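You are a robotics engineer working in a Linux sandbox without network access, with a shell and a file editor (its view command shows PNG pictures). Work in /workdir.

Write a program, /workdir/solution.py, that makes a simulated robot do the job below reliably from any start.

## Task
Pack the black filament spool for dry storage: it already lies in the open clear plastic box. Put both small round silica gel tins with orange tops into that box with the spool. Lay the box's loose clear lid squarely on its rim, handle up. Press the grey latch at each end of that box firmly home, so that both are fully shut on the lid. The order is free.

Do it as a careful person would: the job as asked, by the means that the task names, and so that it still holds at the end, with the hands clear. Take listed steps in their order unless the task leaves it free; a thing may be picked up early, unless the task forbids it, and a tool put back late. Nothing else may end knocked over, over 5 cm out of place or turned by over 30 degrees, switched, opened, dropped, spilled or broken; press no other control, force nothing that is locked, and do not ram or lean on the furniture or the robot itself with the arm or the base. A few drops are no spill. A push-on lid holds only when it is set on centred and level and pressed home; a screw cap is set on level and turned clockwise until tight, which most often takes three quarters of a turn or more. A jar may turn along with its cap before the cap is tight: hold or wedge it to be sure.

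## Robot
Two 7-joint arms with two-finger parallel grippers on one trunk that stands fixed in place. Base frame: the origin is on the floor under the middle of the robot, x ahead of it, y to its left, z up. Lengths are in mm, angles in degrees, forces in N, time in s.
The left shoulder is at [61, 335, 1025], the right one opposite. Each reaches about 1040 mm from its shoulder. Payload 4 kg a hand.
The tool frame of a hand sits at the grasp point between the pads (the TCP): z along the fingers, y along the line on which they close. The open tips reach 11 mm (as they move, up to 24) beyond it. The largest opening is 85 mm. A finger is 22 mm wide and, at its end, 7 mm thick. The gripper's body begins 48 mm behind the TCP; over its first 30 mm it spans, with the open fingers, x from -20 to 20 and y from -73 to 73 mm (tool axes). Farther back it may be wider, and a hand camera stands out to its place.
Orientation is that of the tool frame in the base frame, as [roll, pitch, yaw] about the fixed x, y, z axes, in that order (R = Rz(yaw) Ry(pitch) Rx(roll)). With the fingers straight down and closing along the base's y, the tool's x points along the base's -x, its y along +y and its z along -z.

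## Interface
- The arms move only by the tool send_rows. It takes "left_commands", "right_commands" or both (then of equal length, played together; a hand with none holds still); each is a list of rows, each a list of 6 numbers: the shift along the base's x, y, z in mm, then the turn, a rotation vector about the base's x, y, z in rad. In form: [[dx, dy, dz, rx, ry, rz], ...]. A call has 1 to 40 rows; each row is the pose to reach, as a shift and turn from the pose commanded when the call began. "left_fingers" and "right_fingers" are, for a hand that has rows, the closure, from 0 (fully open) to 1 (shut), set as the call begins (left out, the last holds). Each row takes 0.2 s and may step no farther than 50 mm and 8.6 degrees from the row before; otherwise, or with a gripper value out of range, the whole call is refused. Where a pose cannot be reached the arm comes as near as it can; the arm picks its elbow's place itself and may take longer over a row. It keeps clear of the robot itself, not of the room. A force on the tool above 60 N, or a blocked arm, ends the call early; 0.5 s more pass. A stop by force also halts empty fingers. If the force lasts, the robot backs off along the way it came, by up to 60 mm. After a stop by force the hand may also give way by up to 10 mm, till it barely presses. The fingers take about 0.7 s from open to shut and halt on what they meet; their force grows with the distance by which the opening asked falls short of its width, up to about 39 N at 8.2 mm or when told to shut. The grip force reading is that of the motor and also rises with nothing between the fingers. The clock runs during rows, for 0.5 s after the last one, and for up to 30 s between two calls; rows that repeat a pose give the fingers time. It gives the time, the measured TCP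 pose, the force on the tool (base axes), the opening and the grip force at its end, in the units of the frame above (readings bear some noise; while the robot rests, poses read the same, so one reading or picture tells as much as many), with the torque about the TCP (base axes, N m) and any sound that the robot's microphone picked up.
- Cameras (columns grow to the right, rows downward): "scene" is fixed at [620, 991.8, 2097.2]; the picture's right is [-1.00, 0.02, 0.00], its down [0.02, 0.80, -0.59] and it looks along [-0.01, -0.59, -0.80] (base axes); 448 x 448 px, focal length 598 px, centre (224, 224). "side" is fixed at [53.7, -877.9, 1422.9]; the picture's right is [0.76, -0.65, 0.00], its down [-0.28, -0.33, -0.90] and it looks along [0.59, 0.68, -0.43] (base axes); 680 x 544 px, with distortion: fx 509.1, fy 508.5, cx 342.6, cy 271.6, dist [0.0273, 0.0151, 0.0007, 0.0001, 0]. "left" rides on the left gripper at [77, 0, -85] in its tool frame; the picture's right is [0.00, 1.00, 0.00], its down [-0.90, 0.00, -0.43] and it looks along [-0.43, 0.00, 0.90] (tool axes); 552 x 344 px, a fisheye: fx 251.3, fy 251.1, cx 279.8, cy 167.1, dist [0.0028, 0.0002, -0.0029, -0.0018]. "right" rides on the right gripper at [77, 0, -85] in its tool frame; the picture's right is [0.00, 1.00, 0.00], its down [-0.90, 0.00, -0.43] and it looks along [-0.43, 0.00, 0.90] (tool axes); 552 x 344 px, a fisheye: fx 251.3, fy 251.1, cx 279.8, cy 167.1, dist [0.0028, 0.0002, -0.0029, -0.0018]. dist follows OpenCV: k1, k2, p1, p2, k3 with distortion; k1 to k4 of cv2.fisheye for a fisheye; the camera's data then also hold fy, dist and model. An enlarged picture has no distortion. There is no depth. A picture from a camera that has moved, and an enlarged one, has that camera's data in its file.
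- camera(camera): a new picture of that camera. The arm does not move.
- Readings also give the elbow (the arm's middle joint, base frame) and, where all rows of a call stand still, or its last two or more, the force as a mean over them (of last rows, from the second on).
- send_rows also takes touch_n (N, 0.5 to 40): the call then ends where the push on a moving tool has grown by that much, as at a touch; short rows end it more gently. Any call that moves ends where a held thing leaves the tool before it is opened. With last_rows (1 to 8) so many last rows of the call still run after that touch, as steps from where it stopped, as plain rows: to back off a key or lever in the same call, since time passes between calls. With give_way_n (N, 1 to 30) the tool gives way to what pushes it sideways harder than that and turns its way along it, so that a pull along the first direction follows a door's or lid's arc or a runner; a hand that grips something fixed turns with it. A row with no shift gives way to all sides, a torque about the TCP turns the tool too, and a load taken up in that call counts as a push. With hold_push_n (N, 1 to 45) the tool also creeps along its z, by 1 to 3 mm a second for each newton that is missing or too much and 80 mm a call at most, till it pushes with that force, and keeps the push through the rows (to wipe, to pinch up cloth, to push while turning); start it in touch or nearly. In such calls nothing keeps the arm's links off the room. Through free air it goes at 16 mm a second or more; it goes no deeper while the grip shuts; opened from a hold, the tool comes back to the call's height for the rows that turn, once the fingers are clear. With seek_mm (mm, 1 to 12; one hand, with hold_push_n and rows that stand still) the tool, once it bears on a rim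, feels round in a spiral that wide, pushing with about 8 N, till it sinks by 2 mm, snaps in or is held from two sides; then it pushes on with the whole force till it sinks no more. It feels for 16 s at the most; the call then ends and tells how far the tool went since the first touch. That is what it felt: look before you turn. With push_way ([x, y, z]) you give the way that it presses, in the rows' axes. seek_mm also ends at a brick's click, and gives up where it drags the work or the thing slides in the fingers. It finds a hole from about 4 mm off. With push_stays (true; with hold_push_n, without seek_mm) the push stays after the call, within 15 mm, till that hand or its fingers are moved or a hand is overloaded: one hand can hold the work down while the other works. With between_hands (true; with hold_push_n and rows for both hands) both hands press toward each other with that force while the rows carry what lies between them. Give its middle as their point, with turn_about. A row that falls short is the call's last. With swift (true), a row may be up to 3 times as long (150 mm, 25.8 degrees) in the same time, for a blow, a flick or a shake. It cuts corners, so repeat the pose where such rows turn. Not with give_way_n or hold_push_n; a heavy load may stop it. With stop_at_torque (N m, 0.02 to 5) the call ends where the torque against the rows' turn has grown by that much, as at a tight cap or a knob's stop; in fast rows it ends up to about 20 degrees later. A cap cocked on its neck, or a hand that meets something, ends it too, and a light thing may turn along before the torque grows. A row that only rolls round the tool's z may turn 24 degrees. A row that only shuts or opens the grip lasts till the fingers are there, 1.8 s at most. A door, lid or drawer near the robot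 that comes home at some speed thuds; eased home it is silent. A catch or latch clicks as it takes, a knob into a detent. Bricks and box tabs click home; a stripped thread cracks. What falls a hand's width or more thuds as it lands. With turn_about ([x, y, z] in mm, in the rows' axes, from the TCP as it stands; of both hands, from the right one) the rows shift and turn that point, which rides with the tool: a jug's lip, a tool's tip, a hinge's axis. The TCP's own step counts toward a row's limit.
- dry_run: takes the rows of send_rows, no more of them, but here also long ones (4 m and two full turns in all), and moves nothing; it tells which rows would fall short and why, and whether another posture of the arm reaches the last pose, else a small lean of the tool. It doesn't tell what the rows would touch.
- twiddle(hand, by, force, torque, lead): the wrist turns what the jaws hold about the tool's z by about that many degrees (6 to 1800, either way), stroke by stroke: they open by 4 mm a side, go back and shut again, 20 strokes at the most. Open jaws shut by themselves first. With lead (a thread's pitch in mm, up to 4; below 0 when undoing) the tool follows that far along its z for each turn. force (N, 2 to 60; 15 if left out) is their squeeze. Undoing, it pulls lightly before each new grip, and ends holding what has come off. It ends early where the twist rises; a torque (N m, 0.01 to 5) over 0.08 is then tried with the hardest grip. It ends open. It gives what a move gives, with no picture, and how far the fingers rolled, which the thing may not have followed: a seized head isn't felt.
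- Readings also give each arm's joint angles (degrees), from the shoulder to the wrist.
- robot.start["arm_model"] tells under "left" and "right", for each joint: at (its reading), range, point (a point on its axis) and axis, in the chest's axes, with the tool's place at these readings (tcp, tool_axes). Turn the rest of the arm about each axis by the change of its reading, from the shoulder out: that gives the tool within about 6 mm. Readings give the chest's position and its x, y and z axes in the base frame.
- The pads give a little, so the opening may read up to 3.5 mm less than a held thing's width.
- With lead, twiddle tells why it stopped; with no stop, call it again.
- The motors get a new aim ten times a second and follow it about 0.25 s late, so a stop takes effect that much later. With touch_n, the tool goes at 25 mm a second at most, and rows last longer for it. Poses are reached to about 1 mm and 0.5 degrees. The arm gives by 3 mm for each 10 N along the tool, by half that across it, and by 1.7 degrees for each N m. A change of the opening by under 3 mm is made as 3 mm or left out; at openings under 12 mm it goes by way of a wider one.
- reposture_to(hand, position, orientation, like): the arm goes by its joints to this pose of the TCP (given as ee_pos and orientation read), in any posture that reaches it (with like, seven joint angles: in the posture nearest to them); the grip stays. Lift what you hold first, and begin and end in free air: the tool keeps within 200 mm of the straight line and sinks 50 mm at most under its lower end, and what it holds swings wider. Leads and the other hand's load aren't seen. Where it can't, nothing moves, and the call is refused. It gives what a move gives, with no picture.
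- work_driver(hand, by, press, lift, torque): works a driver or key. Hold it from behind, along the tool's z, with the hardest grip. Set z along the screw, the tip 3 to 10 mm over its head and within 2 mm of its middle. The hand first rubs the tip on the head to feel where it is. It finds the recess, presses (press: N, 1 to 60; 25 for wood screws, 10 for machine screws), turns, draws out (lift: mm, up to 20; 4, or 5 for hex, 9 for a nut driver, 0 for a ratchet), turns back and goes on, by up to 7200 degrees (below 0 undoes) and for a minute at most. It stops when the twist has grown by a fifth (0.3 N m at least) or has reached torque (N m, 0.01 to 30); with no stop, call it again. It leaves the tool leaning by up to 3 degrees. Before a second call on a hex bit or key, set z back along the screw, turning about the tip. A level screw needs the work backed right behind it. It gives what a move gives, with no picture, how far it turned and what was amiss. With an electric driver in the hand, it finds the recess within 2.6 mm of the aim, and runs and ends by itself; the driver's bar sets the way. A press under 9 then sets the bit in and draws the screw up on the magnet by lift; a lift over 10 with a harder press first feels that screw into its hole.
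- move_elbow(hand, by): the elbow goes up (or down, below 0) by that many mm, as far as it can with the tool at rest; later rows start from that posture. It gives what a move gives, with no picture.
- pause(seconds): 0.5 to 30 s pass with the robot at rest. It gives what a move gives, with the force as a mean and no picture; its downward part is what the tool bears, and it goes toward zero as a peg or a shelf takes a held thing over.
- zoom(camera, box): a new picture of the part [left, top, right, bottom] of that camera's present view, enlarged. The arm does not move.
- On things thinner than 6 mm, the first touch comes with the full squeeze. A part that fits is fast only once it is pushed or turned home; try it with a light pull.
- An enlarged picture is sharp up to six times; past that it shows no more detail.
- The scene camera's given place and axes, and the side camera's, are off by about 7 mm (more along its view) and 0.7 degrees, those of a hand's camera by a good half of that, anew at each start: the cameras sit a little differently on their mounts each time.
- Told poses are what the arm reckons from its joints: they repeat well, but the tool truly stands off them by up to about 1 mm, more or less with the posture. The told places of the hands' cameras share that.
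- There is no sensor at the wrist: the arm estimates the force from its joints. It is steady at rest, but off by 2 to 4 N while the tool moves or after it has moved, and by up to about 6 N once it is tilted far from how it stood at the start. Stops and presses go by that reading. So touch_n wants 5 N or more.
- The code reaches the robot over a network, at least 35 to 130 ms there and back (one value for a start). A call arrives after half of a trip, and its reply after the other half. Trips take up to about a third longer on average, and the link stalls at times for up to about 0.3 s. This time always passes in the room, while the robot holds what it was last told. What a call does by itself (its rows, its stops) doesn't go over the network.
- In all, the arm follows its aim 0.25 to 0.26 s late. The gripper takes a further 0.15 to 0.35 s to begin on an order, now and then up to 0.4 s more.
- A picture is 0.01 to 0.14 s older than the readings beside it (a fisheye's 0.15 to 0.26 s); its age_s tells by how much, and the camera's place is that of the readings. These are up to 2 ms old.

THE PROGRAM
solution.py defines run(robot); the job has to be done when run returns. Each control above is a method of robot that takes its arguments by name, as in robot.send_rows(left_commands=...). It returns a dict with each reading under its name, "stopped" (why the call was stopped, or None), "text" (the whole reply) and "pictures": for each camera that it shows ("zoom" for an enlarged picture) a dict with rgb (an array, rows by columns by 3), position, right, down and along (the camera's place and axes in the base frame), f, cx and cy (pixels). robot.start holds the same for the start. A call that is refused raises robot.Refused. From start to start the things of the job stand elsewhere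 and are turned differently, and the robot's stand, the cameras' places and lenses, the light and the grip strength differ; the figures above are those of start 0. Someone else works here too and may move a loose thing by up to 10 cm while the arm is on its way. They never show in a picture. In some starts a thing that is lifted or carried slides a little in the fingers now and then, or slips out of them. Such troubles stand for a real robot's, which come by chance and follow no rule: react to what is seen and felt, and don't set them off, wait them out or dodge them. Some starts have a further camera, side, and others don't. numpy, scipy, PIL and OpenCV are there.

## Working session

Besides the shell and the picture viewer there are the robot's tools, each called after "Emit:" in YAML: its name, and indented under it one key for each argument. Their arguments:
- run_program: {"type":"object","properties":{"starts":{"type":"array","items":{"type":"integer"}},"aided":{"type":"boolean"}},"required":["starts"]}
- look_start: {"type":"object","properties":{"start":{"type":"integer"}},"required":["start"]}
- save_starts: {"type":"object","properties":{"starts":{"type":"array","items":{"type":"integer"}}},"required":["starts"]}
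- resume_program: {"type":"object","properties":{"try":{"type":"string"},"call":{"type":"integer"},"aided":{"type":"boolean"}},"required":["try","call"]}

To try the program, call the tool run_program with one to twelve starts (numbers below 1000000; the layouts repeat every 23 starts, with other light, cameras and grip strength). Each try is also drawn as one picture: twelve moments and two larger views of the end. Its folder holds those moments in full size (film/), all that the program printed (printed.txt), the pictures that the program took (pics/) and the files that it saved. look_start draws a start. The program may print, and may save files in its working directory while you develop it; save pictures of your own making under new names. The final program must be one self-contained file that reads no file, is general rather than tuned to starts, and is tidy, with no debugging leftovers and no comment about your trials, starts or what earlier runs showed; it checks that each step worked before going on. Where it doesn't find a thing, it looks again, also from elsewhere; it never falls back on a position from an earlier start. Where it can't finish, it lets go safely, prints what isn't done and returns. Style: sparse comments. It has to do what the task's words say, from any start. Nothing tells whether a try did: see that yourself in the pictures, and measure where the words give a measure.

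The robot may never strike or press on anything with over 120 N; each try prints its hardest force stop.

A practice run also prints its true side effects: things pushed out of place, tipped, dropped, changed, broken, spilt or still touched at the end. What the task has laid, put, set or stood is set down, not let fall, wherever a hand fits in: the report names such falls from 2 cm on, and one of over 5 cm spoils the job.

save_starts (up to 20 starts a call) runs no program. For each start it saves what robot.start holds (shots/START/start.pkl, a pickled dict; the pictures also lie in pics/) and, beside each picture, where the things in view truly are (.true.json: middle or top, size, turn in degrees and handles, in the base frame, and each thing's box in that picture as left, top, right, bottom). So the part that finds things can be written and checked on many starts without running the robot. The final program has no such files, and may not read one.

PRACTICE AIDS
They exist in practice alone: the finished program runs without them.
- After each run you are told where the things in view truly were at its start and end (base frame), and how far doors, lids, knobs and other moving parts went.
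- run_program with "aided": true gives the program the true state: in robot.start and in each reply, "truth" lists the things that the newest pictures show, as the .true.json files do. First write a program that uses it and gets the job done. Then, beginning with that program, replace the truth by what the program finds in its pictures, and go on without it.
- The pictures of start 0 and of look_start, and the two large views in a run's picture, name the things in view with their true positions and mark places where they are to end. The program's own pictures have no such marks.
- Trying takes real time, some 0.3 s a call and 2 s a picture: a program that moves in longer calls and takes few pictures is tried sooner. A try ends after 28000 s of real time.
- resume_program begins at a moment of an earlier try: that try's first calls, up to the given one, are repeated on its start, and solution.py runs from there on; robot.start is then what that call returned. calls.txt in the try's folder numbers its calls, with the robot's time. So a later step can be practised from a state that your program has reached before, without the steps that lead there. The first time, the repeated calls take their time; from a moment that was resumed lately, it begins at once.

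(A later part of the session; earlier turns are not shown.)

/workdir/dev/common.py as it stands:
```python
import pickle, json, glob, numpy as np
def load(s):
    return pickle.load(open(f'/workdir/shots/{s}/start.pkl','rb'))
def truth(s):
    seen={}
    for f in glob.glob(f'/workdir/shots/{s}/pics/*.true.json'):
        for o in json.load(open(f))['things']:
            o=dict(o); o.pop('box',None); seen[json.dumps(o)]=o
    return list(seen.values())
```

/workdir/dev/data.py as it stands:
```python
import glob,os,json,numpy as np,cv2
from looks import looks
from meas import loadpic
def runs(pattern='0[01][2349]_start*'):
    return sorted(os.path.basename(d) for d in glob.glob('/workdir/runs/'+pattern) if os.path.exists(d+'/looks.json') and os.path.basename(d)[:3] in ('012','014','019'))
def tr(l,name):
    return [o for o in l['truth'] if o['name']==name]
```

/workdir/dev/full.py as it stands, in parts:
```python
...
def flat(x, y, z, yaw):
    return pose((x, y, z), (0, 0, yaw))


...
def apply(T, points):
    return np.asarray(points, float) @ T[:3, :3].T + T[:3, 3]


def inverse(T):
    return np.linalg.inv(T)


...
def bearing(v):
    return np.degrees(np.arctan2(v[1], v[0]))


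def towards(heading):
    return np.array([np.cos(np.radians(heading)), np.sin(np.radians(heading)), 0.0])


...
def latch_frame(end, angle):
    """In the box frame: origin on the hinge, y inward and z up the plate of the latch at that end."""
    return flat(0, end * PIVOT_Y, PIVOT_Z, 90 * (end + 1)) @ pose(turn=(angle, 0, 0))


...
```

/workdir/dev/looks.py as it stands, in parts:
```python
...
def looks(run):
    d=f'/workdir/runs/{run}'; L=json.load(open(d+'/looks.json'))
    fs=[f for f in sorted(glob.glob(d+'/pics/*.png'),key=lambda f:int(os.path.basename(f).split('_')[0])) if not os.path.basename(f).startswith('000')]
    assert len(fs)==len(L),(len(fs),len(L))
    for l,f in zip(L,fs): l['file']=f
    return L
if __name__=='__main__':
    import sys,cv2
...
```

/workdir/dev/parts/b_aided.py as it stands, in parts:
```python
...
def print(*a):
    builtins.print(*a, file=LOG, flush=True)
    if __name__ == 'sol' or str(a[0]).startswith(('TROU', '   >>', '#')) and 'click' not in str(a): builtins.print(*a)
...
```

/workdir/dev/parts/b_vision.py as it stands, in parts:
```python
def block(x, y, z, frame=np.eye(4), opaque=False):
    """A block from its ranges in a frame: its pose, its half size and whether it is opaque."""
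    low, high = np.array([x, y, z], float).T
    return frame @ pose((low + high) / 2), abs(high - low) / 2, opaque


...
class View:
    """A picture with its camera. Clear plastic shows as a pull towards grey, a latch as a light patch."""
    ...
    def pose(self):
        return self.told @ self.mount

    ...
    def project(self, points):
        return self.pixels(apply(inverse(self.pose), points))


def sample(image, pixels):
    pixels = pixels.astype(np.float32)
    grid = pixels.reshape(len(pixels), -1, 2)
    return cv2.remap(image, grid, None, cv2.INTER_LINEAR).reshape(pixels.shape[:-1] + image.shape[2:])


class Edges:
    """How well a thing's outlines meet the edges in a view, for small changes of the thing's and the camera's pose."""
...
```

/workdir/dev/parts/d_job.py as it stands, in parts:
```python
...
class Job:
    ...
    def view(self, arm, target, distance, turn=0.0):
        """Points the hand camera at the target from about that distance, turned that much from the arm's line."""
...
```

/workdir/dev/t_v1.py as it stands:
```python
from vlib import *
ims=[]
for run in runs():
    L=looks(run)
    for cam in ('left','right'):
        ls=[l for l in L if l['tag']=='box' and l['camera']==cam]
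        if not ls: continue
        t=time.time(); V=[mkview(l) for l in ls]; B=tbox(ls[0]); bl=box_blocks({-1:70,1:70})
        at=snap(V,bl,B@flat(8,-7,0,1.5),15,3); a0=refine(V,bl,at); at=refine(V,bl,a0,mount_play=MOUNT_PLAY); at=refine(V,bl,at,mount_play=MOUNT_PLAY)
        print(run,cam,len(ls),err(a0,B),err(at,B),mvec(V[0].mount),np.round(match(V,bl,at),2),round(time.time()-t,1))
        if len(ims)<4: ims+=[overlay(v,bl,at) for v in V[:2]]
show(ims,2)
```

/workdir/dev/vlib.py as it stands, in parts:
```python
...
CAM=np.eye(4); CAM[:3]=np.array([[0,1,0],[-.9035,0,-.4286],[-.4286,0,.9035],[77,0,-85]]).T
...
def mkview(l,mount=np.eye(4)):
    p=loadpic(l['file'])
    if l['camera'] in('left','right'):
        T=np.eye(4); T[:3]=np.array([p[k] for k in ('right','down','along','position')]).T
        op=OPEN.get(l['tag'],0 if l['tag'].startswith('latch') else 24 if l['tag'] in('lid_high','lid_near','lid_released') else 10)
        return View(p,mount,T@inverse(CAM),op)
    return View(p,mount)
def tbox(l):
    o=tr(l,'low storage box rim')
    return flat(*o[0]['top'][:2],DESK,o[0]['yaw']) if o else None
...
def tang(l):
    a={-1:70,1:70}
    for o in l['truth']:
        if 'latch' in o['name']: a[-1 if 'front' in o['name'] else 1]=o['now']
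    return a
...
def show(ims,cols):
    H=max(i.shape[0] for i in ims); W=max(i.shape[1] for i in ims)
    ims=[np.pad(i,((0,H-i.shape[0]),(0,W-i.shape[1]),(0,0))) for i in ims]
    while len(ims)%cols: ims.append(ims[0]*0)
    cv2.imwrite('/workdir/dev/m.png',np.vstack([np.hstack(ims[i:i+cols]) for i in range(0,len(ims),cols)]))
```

View /workdir/dev/m.png

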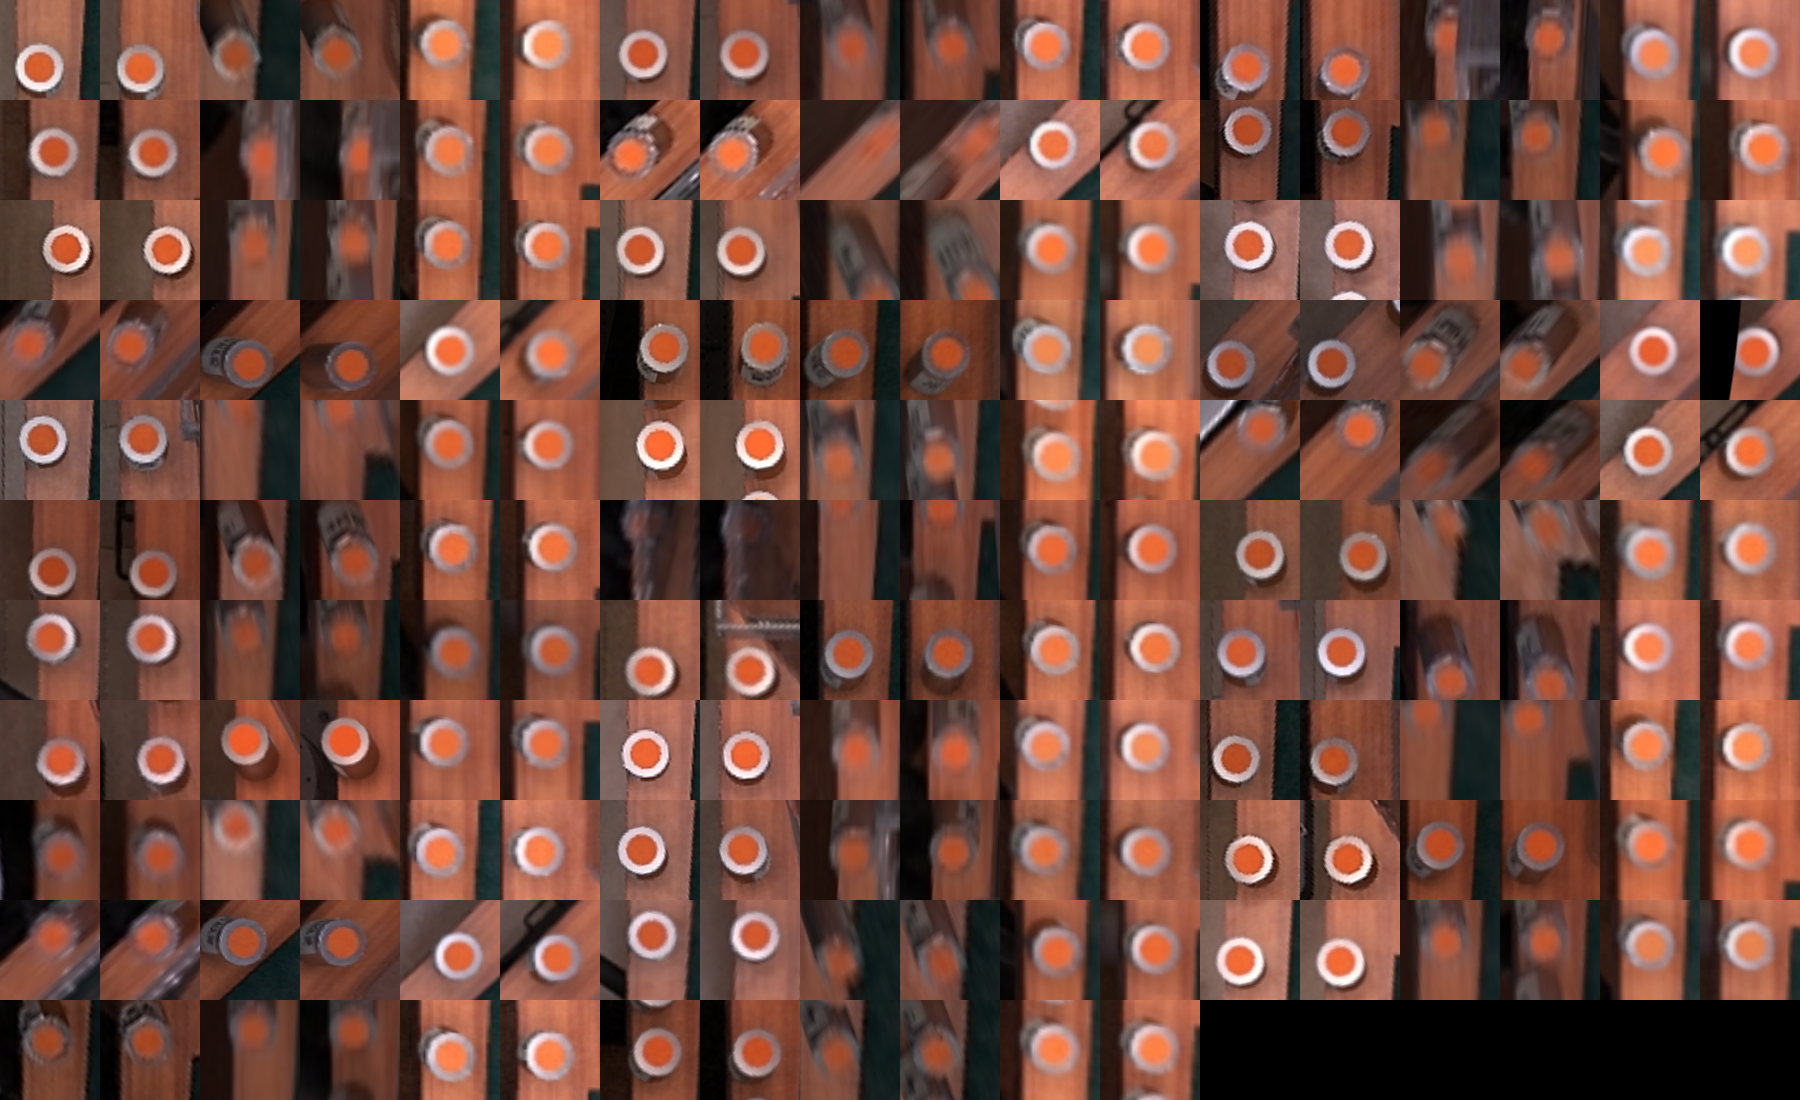

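```bash
cd /workdir/dev; cat >> parts/b_vision.py <<'E'
def plan_view(view, image, centre, half, step):
    """The image as it lies on the level plane through centre, x along the columns; also what of it is in view."""
    line = np.arange(-(half // step), half // step + 1) * step
    points = np.stack(np.broadcast_arrays(line, line[:, None], 0.0), -1) + centre
    pixels = view.project(points)
    return sample(image, pixels), sample(view.free, pixels) > 0, points


def ring(inner, outer, step, sectors=1):
    """Averaging kernels for the sectors of a ring."""
    line = np.arange(-(outer // step), outer // step + 1) * step
    radius, sector = np.hypot(line, line[:, None]), (bearing((line, line[:, None])) + 180) * sectors // 360 % sectors
    kernels = [((radius >= inner) & (radius <= outer) & (sector == k)).astype(np.float32) for k in range(sectors)]
    return [k / k.sum() for k in kernels]


def peaks(score, least, spacing):
    rows, columns = np.nonzero((score >= least) & (score == cv2.dilate(score, np.ones((spacing, spacing)))))
    return sorted(zip(rows, columns), key=lambda p: -score[p])


def find_tins(view, centre, half):
    """Orange discs in silver rings at the height of centre: their middles and scores, the best first."""
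    rgb = view.rgb
    orange = (rgb[..., 0] - rgb[..., 2]) / (rgb[..., 0] + rgb[..., 2] + 30)
    plan, free, points = plan_view(view, orange, centre, half, 2.0)
    plan = np.where(free, plan, 0.15).astype(np.float32)
    inside = np.min([cv2.filter2D(plan, -1, k) for k in ring(0, 13, 2.0, 4)], 0)
    around = np.sort([cv2.filter2D(plan, -1, k) for k in ring(19, 23, 2.0, 8)], 0)
    score, found = np.where(free, inside - around[-2], 0), []
    for peak in peaks(score, 0.08, 19)[:6]:
        place = points[peak]
        for _ in range(3):
            patch, _, near = plan_view(view, orange, place, 21, 0.5)
            share = np.clip((patch - around[4][peak]) / (inside[peak] - around[4][peak]) * 2 - 0.5, 0, 1)
            share *= np.linalg.norm(near - place, axis=-1) < 20
            place = (near * share[..., None]).sum((0, 1)) / share.sum()
        found.append((place, float(score[peak]), np.sqrt(share.sum() / 4 / np.pi)))
    return found


E
cat > t_tin5.py <<'E'
from vlib import *
from common import *
for s in range(0,32):
    st=load(s); T=[np.array(o['centre']) for o in truth(s) if o['name']=='silica gel tin']
    out=[]
    for cam in ('scene','left','side'):
        p=st['pictures'][cam]; hand=None
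        v=View(p) 
        if cam=='left': v=View(p,hand=v.told@inverse(CAM))
        t=time.time(); F=find_tins(v,np.array([600,200,762.]),700)
        out.append(cam+' '+' '.join(('%.2f(%d,r%.0f)'%(sc,min(np.linalg.norm((p-q)[:2]) for q in T),r) if min(np.linalg.norm((p-q)[:2]) for q in T)<45 else 'X%.2f'%sc) for p,sc,r in F))
    print(s,' | '.join(out),round(time.time()-t,2))
E
python3 t_tin5.py
```

```text
0 scene 0.45(20,r15) 0.40(20,r15) X0.10 | left 0.24(5,r15) 0.24(6,r15) | side 0.26(12,r16) 0.23(15,r16) X0.11 0.24
1 scene 0.44(7,r14) 0.39(6,r14) | left 0.35(4,r15) 0.33(5,r15) | side 0.15(2,r16) 0.13(3,r16) X0.09 0.22
2 scene 0.33(17,r15) 0.29(19,r15) | left 0.33(5,r15) 0.29(6,r15) | side 0.16(11,r16) 0.14(9,r17) 0.27
3 scene 0.42(4,r14) 0.40(4,r14) X0.13 | left 0.26(0,r15) 0.25(1,r15) | side 0.15(13,r16) 0.13(16,r16) 0.23
4 scene 0.22(18,r15) 0.18(21,r16) X0.08 | left 0.39(6,r14) 0.32(6,r15) X0.12 X0.08 | side X0.12 X0.11 X0.10 X0.10 X0.09 0.23
5 scene 0.45(20,r15) 0.40(18,r15) X0.12 X0.08 | left 0.32(14,r15) 0.29(15,r15) X0.08 | side 0.12(17,r16) X0.10 X0.10 0.09(21,r16) 0.22
6 scene 0.46(16,r15) 0.43(17,r15) | left 0.33(4,r15) 0.30(5,r15) | side X0.16 0.13(8,r15) X0.12 X0.09 0.22
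7 scene 0.45(9,r14) 0.42(8,r14) | left 0.32(3,r15) 0.32(2,r14) | side X0.16 X0.16 X0.13 0.22
8 scene 0.46(4,r15) 0.42(5,r15) X0.08 | left 0.25(3,r15) 0.24(3,r14) | side 0.14(13,r15) 0.2
9 scene 0.22(20,r16) 0.19(21,r16) X0.09 | left 0.41(1,r15) 0.33(4,r15) 0.10(41,r18) X0.09 X0.09 | side 0.40(14,r16) 0.32(15,r16) X0.13 0.23
10 scene 0.42(14,r15) 0.36(15,r15) X0.08 X0.08 | left 0.26(2,r15) 0.26(1,r15) | side 0.38(4,r15) 0.29(4,r16) X0.12 0.23
11 scene 0.45(22,r15) 0.42(22,r15) | left 0.44(3,r14) 0.38(5,r14) | side 0.20(29,r16) 0.16(31,r15) X0.11 0.23
12 scene 0.47(12,r15) 0.44(13,r15) | left 0.37(4,r15) 0.35(5,r14) X0.11 X0.09 X0.09 | side 0.13(41,r16) 0.08(43,r16) 0.22
13 scene 0.46(11,r15) 0.45(11,r15) | left 0.25(9,r15) 0.24(10,r15) X0.17 X0.08 | side X0.19 0.16(15,r16) 0.23
14 scene 0.24(21,r16) 0.24(23,r15) X0.09 | left 0.46(2,r15) 0.38(1,r15) X0.12 X0.11 | side X0.15 0.12(25,r16) 0.09(28,r15) 0.25
15 scene 0.41(21,r14) 0.38(22,r14) X0.09 | left 0.34(4,r15) 0.32(4,r15) X0.09 | side 0.22(16,r15) 0.20(12,r16) 0.22
16 scene  | left 0.36(3,r15) 0.32(3,r15) X0.17 | side 0.10(37,r17) X0.09 X0.09 0.23
17 scene 0.44(10,r14) 0.37(14,r15) | left 0.34(4,r15) 0.34(2,r15) | side 0.12(21,r16) 0.10(22,r16) X0.09 0.26
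18 scene 0.42(11,r15) 0.38(11,r14) | left 0.33(5,r15) 0.31(6,r15) | side 0.09(9,r16) 0.21
19 scene 0.41(21,r14) 0.38(20,r14) X0.08 | left 0.36(6,r15) 0.33(5,r15) X0.10 X0.09 | side 0.46(3,r15) 0.39(2,r15) 0.22
20 scene 0.47(8,r14) 0.40(8,r15) X0.12 | left 0.30(2,r14) 0.28(3,r14) | side 0.19(37,r16) 0.19(33,r16) X0.11 X0.08 X0.08 0.23
21 scene 0.36(14,r15) 0.31(14,r15) | left 0.33(6,r15) 0.31(8,r15) | side 0.49(10,r15) 0.42(11,r16) X0.09 0.21
22 scene 0.48(5,r15) 0.45(6,r15) | left 0.25(4,r15) 0.25(4,r14) X0.08 | side 0.14(7,r16) 0.10(7,r16) 0.22
23 scene 0.44(16,r15) 0.39(19,r15) X0.09 | left 0.28(5,r15) 0.25(3,r15) X0.08 | side 0.14(35,r16) 0.09(40,r16) 0.22
24 scene 0.20(13,r15) 0.17(14,r15) | left 0.36(9,r15) 0.34(9,r15) | side 0.20(21,r15) 0.18(26,r15) X0.08 X0.08 X0.08 0.22
25 scene 0.48(8,r15) 0.44(6,r15) | left 0.32(3,r14) 0.26(5,r15) | side 0.14(5,r16) 0.10(7,r16) 0.21
26 scene 0.45(9,r15) 0.43(9,r15) | left 0.28(4,r15) 0.21(3,r15) | side 0.40(10,r15) 0.37(10,r15) 0.23
27 scene 0.18(10,r16) 0.15(12,r16) | left 0.43(11,r15) 0.38(11,r14) X0.10 | side 0.42(10,r15) 0.36(10,r15) 0.21
28 scene 0.40(14,r14) 0.39(15,r14) | left 0.36(6,r15) 0.33(8,r15) | side X0.15 0.15(17,r16) 0.09(19,r16) 0.2
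29 scene 0.46(14,r14) 0.42(14,r14) X0.13 X0.10 | left 0.26(4,r15) 0.24(3,r15) | side 0.15(7,r15) 0.11(6,r16) X0.09 X0.09 0.22
30 scene 0.23(7,r15) 0.22(7,r15) X0.09 | left 0.35(5,r15) 0.34(7,r15) | side X0.16 0.11(17,r16) 0.11(13,r16) 0.22
31 scene 0.43(8,r15) 0.39(7,r14) | left 0.28(4,r15) 0.28(5,r15) | side 0.21(13,r16) 0.15(14,r17) 0.22
```

```bash
cd /workdir/dev; cat > t_mount.py <<'E'
from vlib import *
import pickle
from scipy.optimize import least_squares
out={}
for run in runs():
    L=looks(run)
    for cam in ('left','right'):
        obs=[]
        for l in L:
            if l['camera']!=cam or l['tag'] not in ('box','tin_high','tin_near','tin_placed','tin_out','tin_across','lid_view'): continue
            v=None
            for o in tr(l,'silica gel tin'):
                c=np.array(o['centre'])+(0,0,11)
                if c[2]>770 or o['tilt']>3: continue
                v=v or mkview(l)
                F=find_tins(v,c,30)
                if F and F[0][1]>0.2:
                    if sample(v.free,v.project(F[0][0]+20*np.array([towards(a) for a in range(0,360,45)]))[None]).min()==0: continue
                    obs.append((v,c,v.project(F[0][0]),l['tag']))
        if len(obs)<4: continue
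        def res(m):
            M=pose(m[:3],m[3:])
            return np.concatenate([v.pixels(apply(inverse(v.told@M),c))-px for v,c,px,_ in obs]+[m/MOUNT_PLAY*0.5])
        r=least_squares(res,np.zeros(6),loss='soft_l1')
        sd=np.sqrt(np.diag(np.linalg.inv(r.jac.T@r.jac)))*0.5
        print(run,cam,len(obs),r.x,'rms',np.sqrt((r.fun[:-6]**2).mean()).round(2),'sd',sd)
        out[run,cam]=(r.x,[(v.told,c,px,t) for v,c,px,t in obs])
pickle.dump(out,open('mounts_tin.pkl','wb'))
E
python3 t_mount.py; python3 t_v1.py
```

```text
012_start1 left 17 [-0.77 -0.37  1.25 -0.58  0.35  0.02] rms 0.4 sd [0.37 0.4  0.51 0.08 0.07 0.08]
012_start1 right 7 [ 2.44  0.73  3.5  -0.11  0.24 -0.09] rms 0.27 sd [2.07 2.21 2.05 0.2  0.2  0.13]
012_start2 left 17 [-3.08 -2.76  4.36  0.17  0.04 -0.1 ] rms 0.46 sd [0.38 0.4  0.57 0.08 0.07 0.08]
012_start2 right 10 [-1.26  0.86 -4.67  0.03 -0.08  0.02] rms 0.33 sd [1.93 2.19 1.85 0.2  0.18 0.09]
012_start3 left 16 [ 0.57  1.57  3.99 -0.27  0.08 -0.29] rms 0.49 sd [0.39 0.4  0.93 0.08 0.07 0.1 ]
012_start3 right 8 [ 0.98  0.64 -3.66 -0.05 -0.19  0.09] rms 0.28 sd [1.92 2.19 1.94 0.2  0.18 0.11]
012_start4 left 18 [ 1.74  0.7  -4.73  0.15  0.25 -0.01] rms 4.14 sd [0.49 0.92 1.05 0.13 0.08 0.09]
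012_start5 left 18 [ 5.03 -3.75  3.97  0.62 -0.16  0.01] rms 0.47 sd [0.38 0.46 0.83 0.09 0.07 0.09]
012_start5 right 8 [-1.77  0.42 -1.16  0.   -0.3  -0.08] rms 0.15 sd [1.97 2.16 1.86 0.2  0.19 0.11]
012_start6 left 17 [ 4.75  1.62 -5.61 -0.09 -0.13 -0.23] rms 0.27 sd [0.36 0.4  0.53 0.08 0.07 0.08]
012_start6 right 9 [ 0.65 -1.51 -0.24  0.15  0.03  0.09] rms 0.18 sd [1.78 2.1  1.69 0.19 0.17 0.1 ]
014_start10 left 15 [ 1.3   2.51  4.23 -0.04 -0.01  0.04] rms 0.42 sd [0.38 0.39 0.96 0.08 0.07 0.11]
014_start10 right 8 [ 2.09  1.12 -4.76 -0.2  -0.14  0.44] rms 0.19 sd [2.05 2.32 2.08 0.21 0.19 0.12]
014_start11 left 18 [-2.   -0.5  -1.63  0.36  0.53 -0.4 ] rms 0.53 sd [0.43 0.43 0.68 0.08 0.07 0.07]
014_start12 left 16 [ 2.68  0.13 -0.19 -0.28  0.3  -0.1 ] rms 0.46 sd [0.41 0.43 0.55 0.08 0.08 0.08]
014_start12 right 14 [-1.73 -2.11  3.08  0.19 -0.19 -0.17] rms 0.23 sd [1.69 1.88 1.79 0.17 0.16 0.08]
014_start13 left 23 [-2.83 -0.33  6.14  0.13 -0.37 -0.26] rms 0.71 sd [0.39 0.41 0.51 0.08 0.06 0.07]
014_start13 right 8 [-0.78  1.32 -1.4  -0.1  -0.21 -0.01] rms 0.22 sd [1.92 2.22 1.77 0.2  0.18 0.11]
014_start14 left 13 [-1.89  0.36  2.77 -0.11  0.09 -0.05] rms 0.67 sd [0.46 0.54 0.91 0.1  0.09 0.08]
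014_start7 left 15 [ 1.86 -0.21  1.64  0.02 -0.12  0.35] rms 0.75 sd [0.43 0.45 0.9  0.09 0.08 0.11]
014_start7 right 8 [ 3.03 -2.57  0.61  0.26  0.33  0.05] rms 0.14 sd [2.03 2.44 1.84 0.22 0.19 0.11]
014_start8 left 18 [-0.39  0.73  0.77 -0.04  0.09 -0.07] rms 0.34 sd [0.34 0.43 0.55 0.08 0.06 0.08]
014_start8 right 8 [ 1.1   2.09 -1.53 -0.14 -0.17 -0.21] rms 0.18 sd [1.9  2.31 1.84 0.21 0.18 0.11]
014_start9 left 28 [ 3.16 -2.16  0.11 -0.11 -0.63  0.48] rms 0.45 sd [0.32 0.4  0.51 0.07 0.05 0.05]
019_start11 left 19 [-3.2   0.44 -1.26  0.38  0.55 -0.54] rms 0.63 sd [0.44 0.43 0.66 0.08 0.08 0.07]
019_start11 right 8 [ 0.14  2.82  4.06  0.   -0.18  0.48] rms 0.25 sd [0.73 0.72 0.96 0.12 0.13 0.11]
019_start12 left 16 [ 2.79  0.39 -0.25 -0.25  0.29 -0.09] rms 0.48 sd [0.4  0.45 0.52 0.08 0.07 0.09]
019_start12 right 8 [-1.53 -2.2   3.32  0.21 -0.18 -0.13] rms 0.19 sd [1.89 2.37 1.88 0.22 0.18 0.11]
019_start14 left 8 [-2.6  -0.09  0.07 -0.13  0.26 -0.06] rms 0.43 sd [0.56 0.59 1.22 0.12 0.11 0.12]
019_start2 left 16 [-3.27 -2.8   4.6   0.11 -0.01 -0.14] rms 0.37 sd [0.36 0.45 0.59 0.08 0.07 0.1 ]
019_start2 right 8 [-1.59  0.57 -4.34  0.02 -0.08  0.01] rms 0.41 sd [1.99 2.18 1.96 0.2  0.19 0.11]
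019_start8 left 18 [-0.46  0.67  0.61 -0.04  0.1  -0.1 ] rms 0.34 sd [0.34 0.43 0.55 0.08 0.06 0.08]
019_start8 right 8 [ 1.66  2.31 -2.78 -0.13 -0.16 -0.28] rms 0.19 sd [1.94 2.33 1.9  0.21 0.19 0.12]
019_start9 left 12 [ 2.47 -2.06  0.21 -0.06 -0.49  0.35] rms 0.39 sd [0.42 0.4  0.63 0.08 0.08 0.1 ]
012_start1 left 3 [2.98 2.34 0.22] [-1.73 -1.18 -0.04] [1.56 5.14 0.35 0.13 0.15 0.08] [   0.57 1553.29] 0.5
012_start1 right 3 [-4.53  1.49  0.06] [ 1.35 -4.47 -0.2 ] [ 4.56  0.86  4.83 -0.15  0.44 -0.24] [   0.55 1592.92] 0.4
012_start2 left 3 [-3.97 -2.79 -0.05] [-1.45 -2.39  0.12] [-3.03  1.43  3.23  0.58  0.1  -0.06] [   0.55 1532.8 ] 0.4
012_start2 right 3 [ 6.17 -5.58  0.37] [3.37 1.22 0.84] [ 3.77  3.28 -2.53  0.37 -0.88 -0.21] [   0.45 1622.41] 0.5
012_start3 left 3 [ 2.   -0.18 -0.37] [ 0.1   0.14 -0.17] [-1.06  4.65  3.6   0.22  0.13 -0.04] [   0.58 1543.54] 0.5
012_start3 right 3 [ 6.83 -4.21  0.41] [ 1.83 -2.63  0.08] [-0.24  2.58 -7.36  0.23  0.22 -0.13] [   0.52 1617.19] 0.4
012_start4 left 3 [ 2.17  0.77 -0.31] [ 0.08 -0.88 -0.09] [ 3.5   0.53 -4.97  0.22 -0.04 -0.22] [   0.57 1653.6 ] 0.4
012_start5 left 3 [-9.82  7.92 -0.11] [-0.86 -2.19  0.03] [ 2.5  -1.4   2.74  0.92  0.13 -0.06] [   0.61 1529.14] 0.5
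012_start5 right 3 [ 2.3  -4.59 -0.44] [-0.53 -2.25 -0.18] [-0.02  1.36 -3.04  0.03 -0.3  -0.27] [   0.49 1617.01] 0.4
012_start6 left 3 [ 2.94 -0.05 -0.19] [-2.34 -1.29 -0.2 ] [ 1.32  7.44 -7.35  0.48  0.17 -0.06] [   0.59 1581.21] 0.4
012_start6 right 3 [ 2.12 -1.9   0.26] [7.23 1.53 0.22] [ 8.01 -3.83  3.02  0.12 -0.59  0.03] [   0.22 1602.35] 0.5
014_start10 left 3 [3.04 0.62 0.16] [ 0.54 -1.68  0.15] [ 3.11  1.61  0.95 -0.09 -0.08 -0.04] [   0.57 1688.61] 0.5
014_start10 right 3 [ 0.79 -0.75  0.21] [-0.63 -5.45  0.33] [ 0.23  2.53 -7.18 -0.28  0.4  -0.09] [   0.56 1609.93] 0.4
014_start11 left 3 [-3.29  1.11 -1.14] [-2.66  2.39 -0.59] [-1.26  1.17 -3.9   0.35  0.15 -0.09] [   0.54 1652.78] 0.4
014_start12 left 3 [2.28 2.84 0.16] [1.26 1.08 0.11] [ 0.51  0.45 -0.54 -0.01  0.25 -0.05] [   0.54 1556.41] 0.4
014_start12 right 3 [-1.75 -5.57 -0.77] [ 0.52 -2.47 -0.77] [-0.86 -1.1   1.15  0.35 -0.01 -0.04] [   0.5  1583.06] 0.4
014_start13 left 3 [-0.99 -6.05 -0.5 ] [ 0.07 -3.15  0.08] [-3.74  3.08  5.49  0.72 -0.05 -0.28] [   0.56 1539.74] 0.4
014_start13 right 3 [ 1.83 -2.38 -0.23] [ 1.2  -5.65 -0.17] [ 1.95  3.09 -1.15 -0.07 -0.01 -0.16] [   0.53 1611.29] 0.4
014_start14 left 3 [2.15 0.27 0.01] [1.36 1.17 0.18] [ 2.3   1.9   1.91  0.1  -0.31 -0.23] [   0.59 1630.99] 0.4
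014_start7 left 3 [-1.   -1.46  0.28] [ 0.42 -2.41  0.22] [-0.71 -0.02  1.73  0.29  0.12  0.03] [   0.59 1544.6 ] 0.4
014_start7 right 3 [-8.28 -0.62  0.06] [-0.28 -0.08 -0.23] [ 1.87 -0.03 -0.13  0.65  0.4  -0.21] [   0.53 1587.89] 0.4
014_start8 left 3 [-0.41 -0.29 -0.08] [-1.55 -5.52  0.13] [ 0.51  5.03 -5.77  0.11  0.4  -0.17] [   0.45 1594.29] 0.5
014_start8 right 3 [ 1.87  0.54 -0.53] [-0.34 -2.58  0.25] [-1.37  2.27 -7.94 -0.29  0.27 -0.63] [   0.53 1609.07] 0.4
014_start9 left 3 [-2.64 -1.66  0.28] [-1.94  0.06  0.13] [ 1.47  2.27 -0.19  0.4  -0.47 -0.07] [   0.56 1645.53] 0.4
019_start11 left 3 [-2.28  1.76 -0.38] [-2.8   2.06 -0.57] [-0.38  2.25 -3.53  0.46  0.09 -0.05] [   0.54 1656.76] 0.4
019_start12 left 3 [2.33 3.58 0.11] [0.85 1.99 0.05] [ 0.72  1.08 -0.32 -0.    0.17 -0.05] [   0.54 1551.79] 0.5
019_start12 right 3 [-3.62 -5.77 -0.82] [ 0.36 -2.16 -0.82] [-0.69 -2.97  1.74  0.25 -0.04  0.03] [   0.51 1584.63] 0.4
019_start14 left 3 [ 2.16 -0.46  0.05] [ 1.39 -4.32  0.01] [-0.17  3.17  8.   -0.12  0.28  0.07] [   0.49 1605.91] 0.4
019_start2 left 3 [-4.61 -2.73 -0.07] [ 3.98  5.23 -0.12] [-2.93 -8.07  6.03 -0.5  -0.75  0.32] [   0.5  1521.79] 0.4
019_start2 right 3 [ 6.   -5.05  0.55] [2.68 0.43 0.87] [ 1.66  4.37 -3.59  0.39 -0.68 -0.43] [   0.45 1624.31] 0.4
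019_start8 left 3 [-0.02 -0.59  0.09] [-1.56 -4.9  -0.05] [ 5.09  6.95 -2.84  0.43 -0.01 -0.29] [   0.48 1576.83] 0.4
019_start8 right 3 [ 1.74 -0.16 -0.47] [ 0.04 -2.04 -0.33] [-1.64  4.21 -7.09  0.01  0.36 -0.25] [   0.54 1609.49] 0.4
019_start9 left 3 [-2.77 -2.17 -0.08] [-2.76  0.82 -0.03] [ 2.8   1.86 -1.12  0.31 -0.71  0.02] [   0.58 1648.19] 0.4
```

```bash
cd /workdir/dev; cat > tomo.py <<'E'
from vlib import *
import pickle
MT=pickle.load(open('mounts_tin.pkl','rb'))
def mount(run,cam):
    m=MT[run,cam][0]; return pose(m[:3],m[3:])
def tomo(items,ur,vr,res=0.25,chan='rgb'):
    # items: (view, frame (x=u,y=along,z=v), alongs)
    U=np.arange(*ur,res); V=np.arange(*vr,res); acc=np.zeros((len(V),len(U))); n=acc+1e-6
    for v,F,al in items:
        eye=apply(inverse(F),v.pose[:3,3])
        for a in al:
            P=np.stack(np.broadcast_arrays(U[None,:],a,V[:,None]),-1)
            d=np.linalg.norm(P[len(V)//2,len(U)//2]-eye)
            if d>420: continue
            im=0
            for da in (-6,-3,0,3,6):
                px=v.project(apply(F,P+(0,da,0))); im=im+sample(np.log(v.rgb+15),px)/5
            fr=sample(v.free,px)
            if fr.mean()<0.9: continue
            gy,gx=np.gradient(im,axis=(0,1)); g=np.sqrt((gx**2+gy**2).sum(-1))/res*d/250
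            acc+=np.minimum(g,0.25)*fr; n+=fr
    A=acc/n; A=(A-A.min())/(A.max()-A.min()); print(n.max())
    im=cv2.applyColorMap((A*255).astype(np.uint8),cv2.COLORMAP_INFERNO); sc=2; im=cv2.resize(im,None,fx=sc,fy=sc)[::-1].copy()
    for u in range(int(np.ceil(ur[0]/5))*5,int(ur[1]),5):
        x=int((u-ur[0])/res*sc)
        if u%10==0: cv2.putText(im,str(u),(x-10,12),0,0.4,(0,255,0),1)
        for w in range(int(np.ceil(vr[0]/5))*5,int(vr[1]),5):
            y=im.shape[0]-1-int((w-vr[0])/res*sc); cv2.circle(im,(x,y),1,(0,255,0),-1)
            if w%10==0: cv2.putText(im,str(w),(2,y+4),0,0.4,(0,255,0),1)
    return im
if __name__=='__main__':
    A,B,C,D=[],[],[],[]
    for run in runs():
        if (run,'left') not in MT or run=='012_start4': continue
        for l in looks(run):
            if l['camera']!='left' or tbox(l) is None or not l['tag'].startswith(('box','tin')): continue
            v=mkview(l,mount(run,'left')); b=tbox(l); an=tang(l)
            for s in (0,180):
                A.append((v,b@flat(0,0,0,s),(-180,-90,0,90,180)))
                B.append((v,b@flat(0,0,0,s+90),(-135,-115,115,135)))
            for e in (-1,1):
                C.append((v,b@latch_frame(e,an[e])@flat(0,0,0,90),(-50,-20,20,50)))
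                D.append((v,b@latch_frame(e,an[e])@flat(0,0,0,90),(-78,78)))
    show([tomo(A,(130,190),(195,255)),tomo(B,(210,270),(195,255)),tomo(C,(-30,30),(-10,70)),tomo(D,(-30,30),(-10,70))],4)
E
time python3 tomo.py
```

```text
437.000001
226.000001
262.000001
121.000001
real	1m45.425s
user	1m40.536s
sys	0m4.703s
```

View /workdir/dev/m.png

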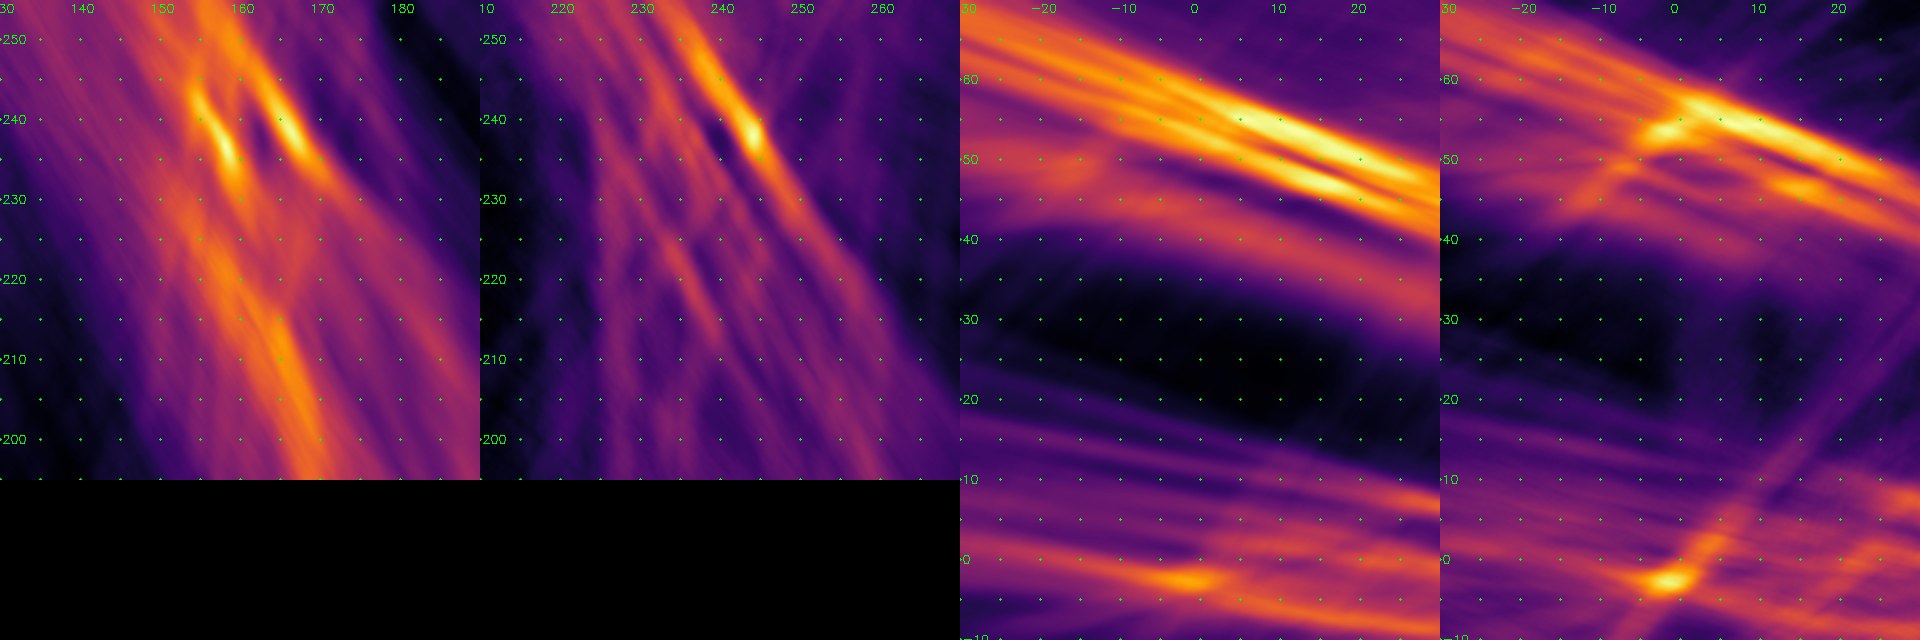

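```bash
cd /workdir/dev; cat > sino.py <<'E'
from vlib import *
import pickle
MT=pickle.load(open('mounts_tin.pkl','rb'))
def mount(run,cam):
    m=MT[run,cam][0]; return pose(m[:3],m[3:])
def sino(items,c,half=35,chan='veil',corners=(),dmax=450,lim=(-80,80)):
    S=np.arange(-half,half,0.25); TH=np.arange(lim[0],lim[1]+1,4); acc=np.zeros((len(TH),len(S))); n=acc+1e-6
    for v,F,al in items:
        eye=apply(inverse(F),v.pose[:3,3]); th=np.degrees(np.arctan2(eye[0]-c[0],eye[2]-c[1])); k=int(round((th-lim[0])/4))
        if not 0<=k<len(TH): continue
        u=np.array([np.cos(np.radians(th)),0,-np.sin(np.radians(th))])
        for a in al:
            P=np.array([c[0],a,c[1]])+S[:,None]*u
            if np.linalg.norm(P[len(S)//2]-eye)>dmax: continue
            px=v.project(apply(F,P[None]+np.array([(0,d,0) for d in (-6,-3,0,3,6)])[:,None]))
            if sample(v.free,px).min()==0: continue
            p=sample(getattr(v,chan),px).mean(0); g=np.gradient(p)*4
            acc[k]+=g/np.hypot(g,0.12); n[k]+=1
    A=acc/np.maximum(n,2)
    im=np.clip(128+A[...,None]*np.array([-1,-0.0,1])*220,0,255).astype(np.uint8); im[...,1]=np.clip(128-abs(A)*100,0,255)
    im=cv2.resize(im,None,fx=1.6,fy=16,interpolation=cv2.INTER_NEAREST)
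    for i,t in enumerate(TH):
        if i%3==0: cv2.putText(im,'%d n%d'%(t,n[i,0]),(2,i*16+12),0,0.35,(0,255,0),1)
        for q in corners:
            s=(q[0]-c[0])*np.cos(np.radians(t))-(q[1]-c[1])*np.sin(np.radians(t)); cv2.circle(im,(int((s+half)*4*1.6),i*16+8),1,(0,255,0),-1)
    for s in range(-30,31,10): cv2.putText(im,'|%d'%s,(int((s+half)*6.4)-2,10),0,0.35,(255,255,255),1)
    return im
if __name__=='__main__':
    A,B,C,D=[],[],[],[]
    for run in runs():
        if run=='012_start4': continue
        for l in looks(run):
            if (run,l['camera']) not in MT or tbox(l) is None or not l['tag'].startswith(('box','tin')): continue
            v=mkview(l,mount(run,l['camera'])); b=tbox(l); an=tang(l)
            for s in (0,180):
                A.append((v,b@flat(0,0,0,s),range(-200,201,50)))
                B.append((v,b@flat(0,0,0,s+90),(-135,-115,115,135)))
            for e in (-1,1):
                C.append((v,b@flat(0,0,0,90*e),(-50,-20,20,50)))
                D.append((v,b@flat(0,0,0,90*e),(-78,78)))
    lc=[apply(latch_frame(1,70),(0,y,z))[1:] for y,z in ((-2,-2),(2,-2),(-2,53),(15,53),(15,49),(-10,44),(-10,49))]; print(np.array(lc))
    show([sino(A,(166.5,240),corners=[(166.5,240),(158.5,240),(166.5,218),(158.5,218)],dmax=600),sino(B,(244,240),corners=[(244,240),(236,240),(244,218),(236,218)],dmax=600),sino(C,(275,215),half=50,chan='light',corners=lc,dmax=600),sino(D,(275,215),half=50,chan='light',corners=lc,dmax=600)],2)
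E
time python3 sino.py
```

```text
[[250.8  197.44]
 [249.44 201.2 ]
 [302.49 216.25]
 [296.67 232.22]
 [292.91 230.85]
 [296.77 205.65]
 [301.47 207.36]]
real	0m10.541s
user	0m9.013s
sys	0m1.694s
```

View /workdir/dev/m.png

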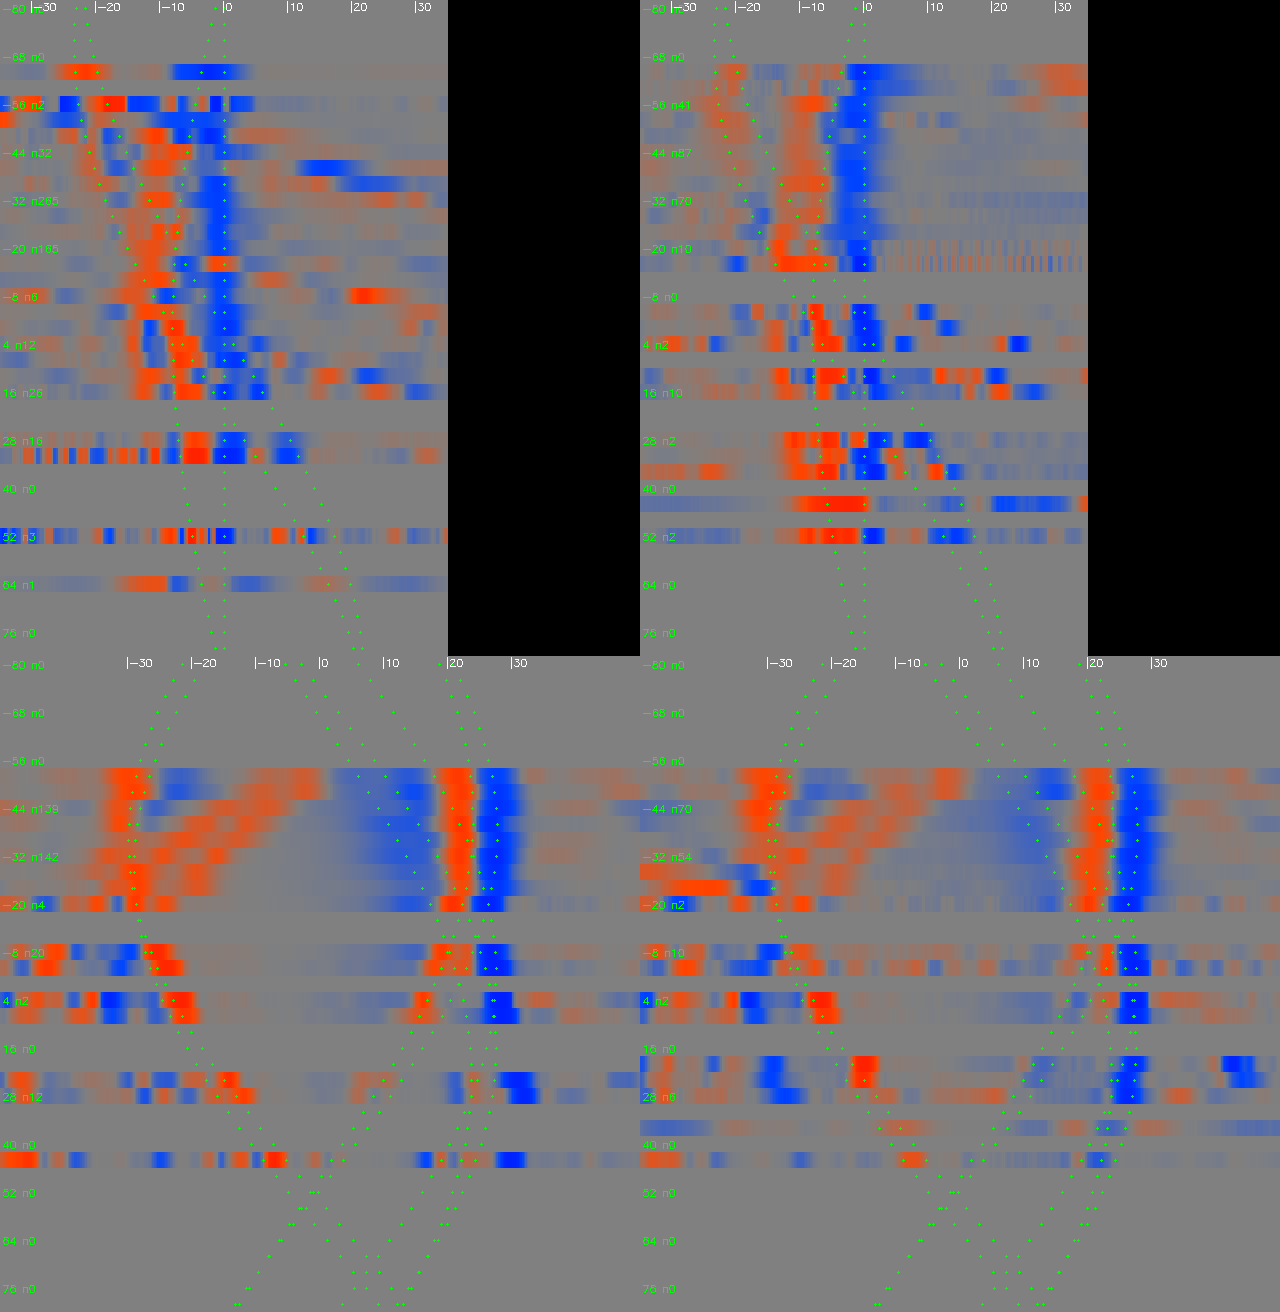

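```bash
cd /workdir/dev; cat > t_shape.py <<'E'
from sino import *
D=[]
for run in runs():
    if run=='012_start4': continue
    for l in looks(run):
        if l['camera']!='left' or (run,'left') not in MT or tbox(l) is None or l['tag'] not in('box','tin_out'): continue
        D.append((mkview(l,mount(run,'left')),tbox(l),tang(l)))
D=D[::2]; print(len(D))
def blocks(p,an):
    bars=[block((s*p['xo'],s*p['xi']),(-p['yo'],p['yo']),(p['z0'],p['z1'])) for s in(-1,1)]+[block((-p['xo'],p['xo']),(s*p['yo'],s*p['yi']),(p['z0'],p['z1'])) for s in(-1,1)]
    for e in(-1,1):
        F=latch_frame(e,an[e]); h=p['h']
        bars+=[block((-h,h),(p['y0'],p['y1']),(p['l0'],p['l1']),F,True),block((-h,h),(p['y0'],p['lip']),(p['l1']-4,p['l1']),F,True),block((-65,65),(p['tab'],-2),(44,49),F,True)]
    return bars
p=dict(xo=166.5,xi=158.5,yo=244,yi=236,z0=233,z1=240,h=90,y0=-2,y1=2,l0=-2,l1=53,lip=15,tab=-10)
def score(p):
    s=np.zeros(4)
    for v,b,an in D:
        e=Edges(v,blocks(p,an),b,0.8,3); t=e.table[:,6]; s+=[t[~e.opaque].sum(),e.weights[~e.opaque].sum(),t[e.opaque].sum(),e.weights[e.opaque].sum()]
    return s[0]/s[1],s[2]/s[3]
print(score(p))
for it in range(2):
    for k in p:
        i=0 if k in('xo','xi','yo','yi','z0','z1') else 1
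        ds=np.array([-2,-1,0,1,2])*(1 if it==0 else .6); sc=[score({**p,k:p[k]+d})[i] for d in ds]
        p[k]+=ds[np.argmax(sc)]; print(k,np.round(sc,3).tolist(),round(p[k],1),flush=True)
print(p)
E
time python3 t_shape.py
```

```text
46
(0.45847358944414435, 0.5618901902971812)
xo [0.465, 0.47, 0.458, 0.432, 0.397] 165.5
xi [0.488, 0.485, 0.47, 0.449, 0.419] 156.5
yo [0.509, 0.505, 0.488, 0.467, 0.443] 242
yi [0.506, 0.512, 0.509, 0.502, 0.485] 235
z0 [0.483, 0.5, 0.512, 0.515, 0.508] 234
z1 [0.505, 0.516, 0.515, 0.504, 0.485] 239
h [0.606, 0.583, 0.562, 0.544, 0.521] 88
y0 [0.608, 0.608, 0.606, 0.602, 0.595] -3
y1 [0.618, 0.613, 0.608, 0.603, 0.599] 0
l0 [0.579, 0.6, 0.618, 0.608, 0.581] -2
l1 [0.543, 0.596, 0.618, 0.597, 0.559] 53
lip [0.599, 0.612, 0.618, 0.619, 0.615] 16
tab [0.619, 0.619, 0.619, 0.619, 0.619] -12
xo [0.493, 0.508, 0.516, 0.516, 0.509] 165.5
xi [0.508, 0.515, 0.516, 0.512, 0.503] 156.5
yo [0.499, 0.509, 0.516, 0.519, 0.518] 242.6
yi [0.517, 0.52, 0.519, 0.515, 0.51] 234.4
z0 [0.512, 0.518, 0.52, 0.518, 0.515] 234.0
z1 [0.51, 0.517, 0.52, 0.518, 0.512] 239.0
h [0.648, 0.637, 0.619, 0.605, 0.59] 86.8
y0 [0.647, 0.648, 0.648, 0.647, 0.646] -3.0
y1 [0.653, 0.651, 0.648, 0.645, 0.643] -1.2
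l0 [0.632, 0.65, 0.653, 0.648, 0.637] -2.0
l1 [0.636, 0.651, 0.653, 0.642, 0.611] 53.0
lip [0.65, 0.652, 0.653, 0.651, 0.647] 16.0
tab [0.653, 0.653, 0.653, 0.653, 0.653] -13.2
{'xo': 165.5, 'xi': 156.5, 'yo': 242.6, 'yi': 234.4, 'z0': 234.0, 'z1': 239.0, 'h': 86.8, 'y0': -3.0, 'y1': -1.2, 'l0': -2.0, 'l1': 53.0, 'lip': 16.0, 'tab': -13.2}
real	0m28.944s
user	0m28.659s
sys	0m0.446s
```

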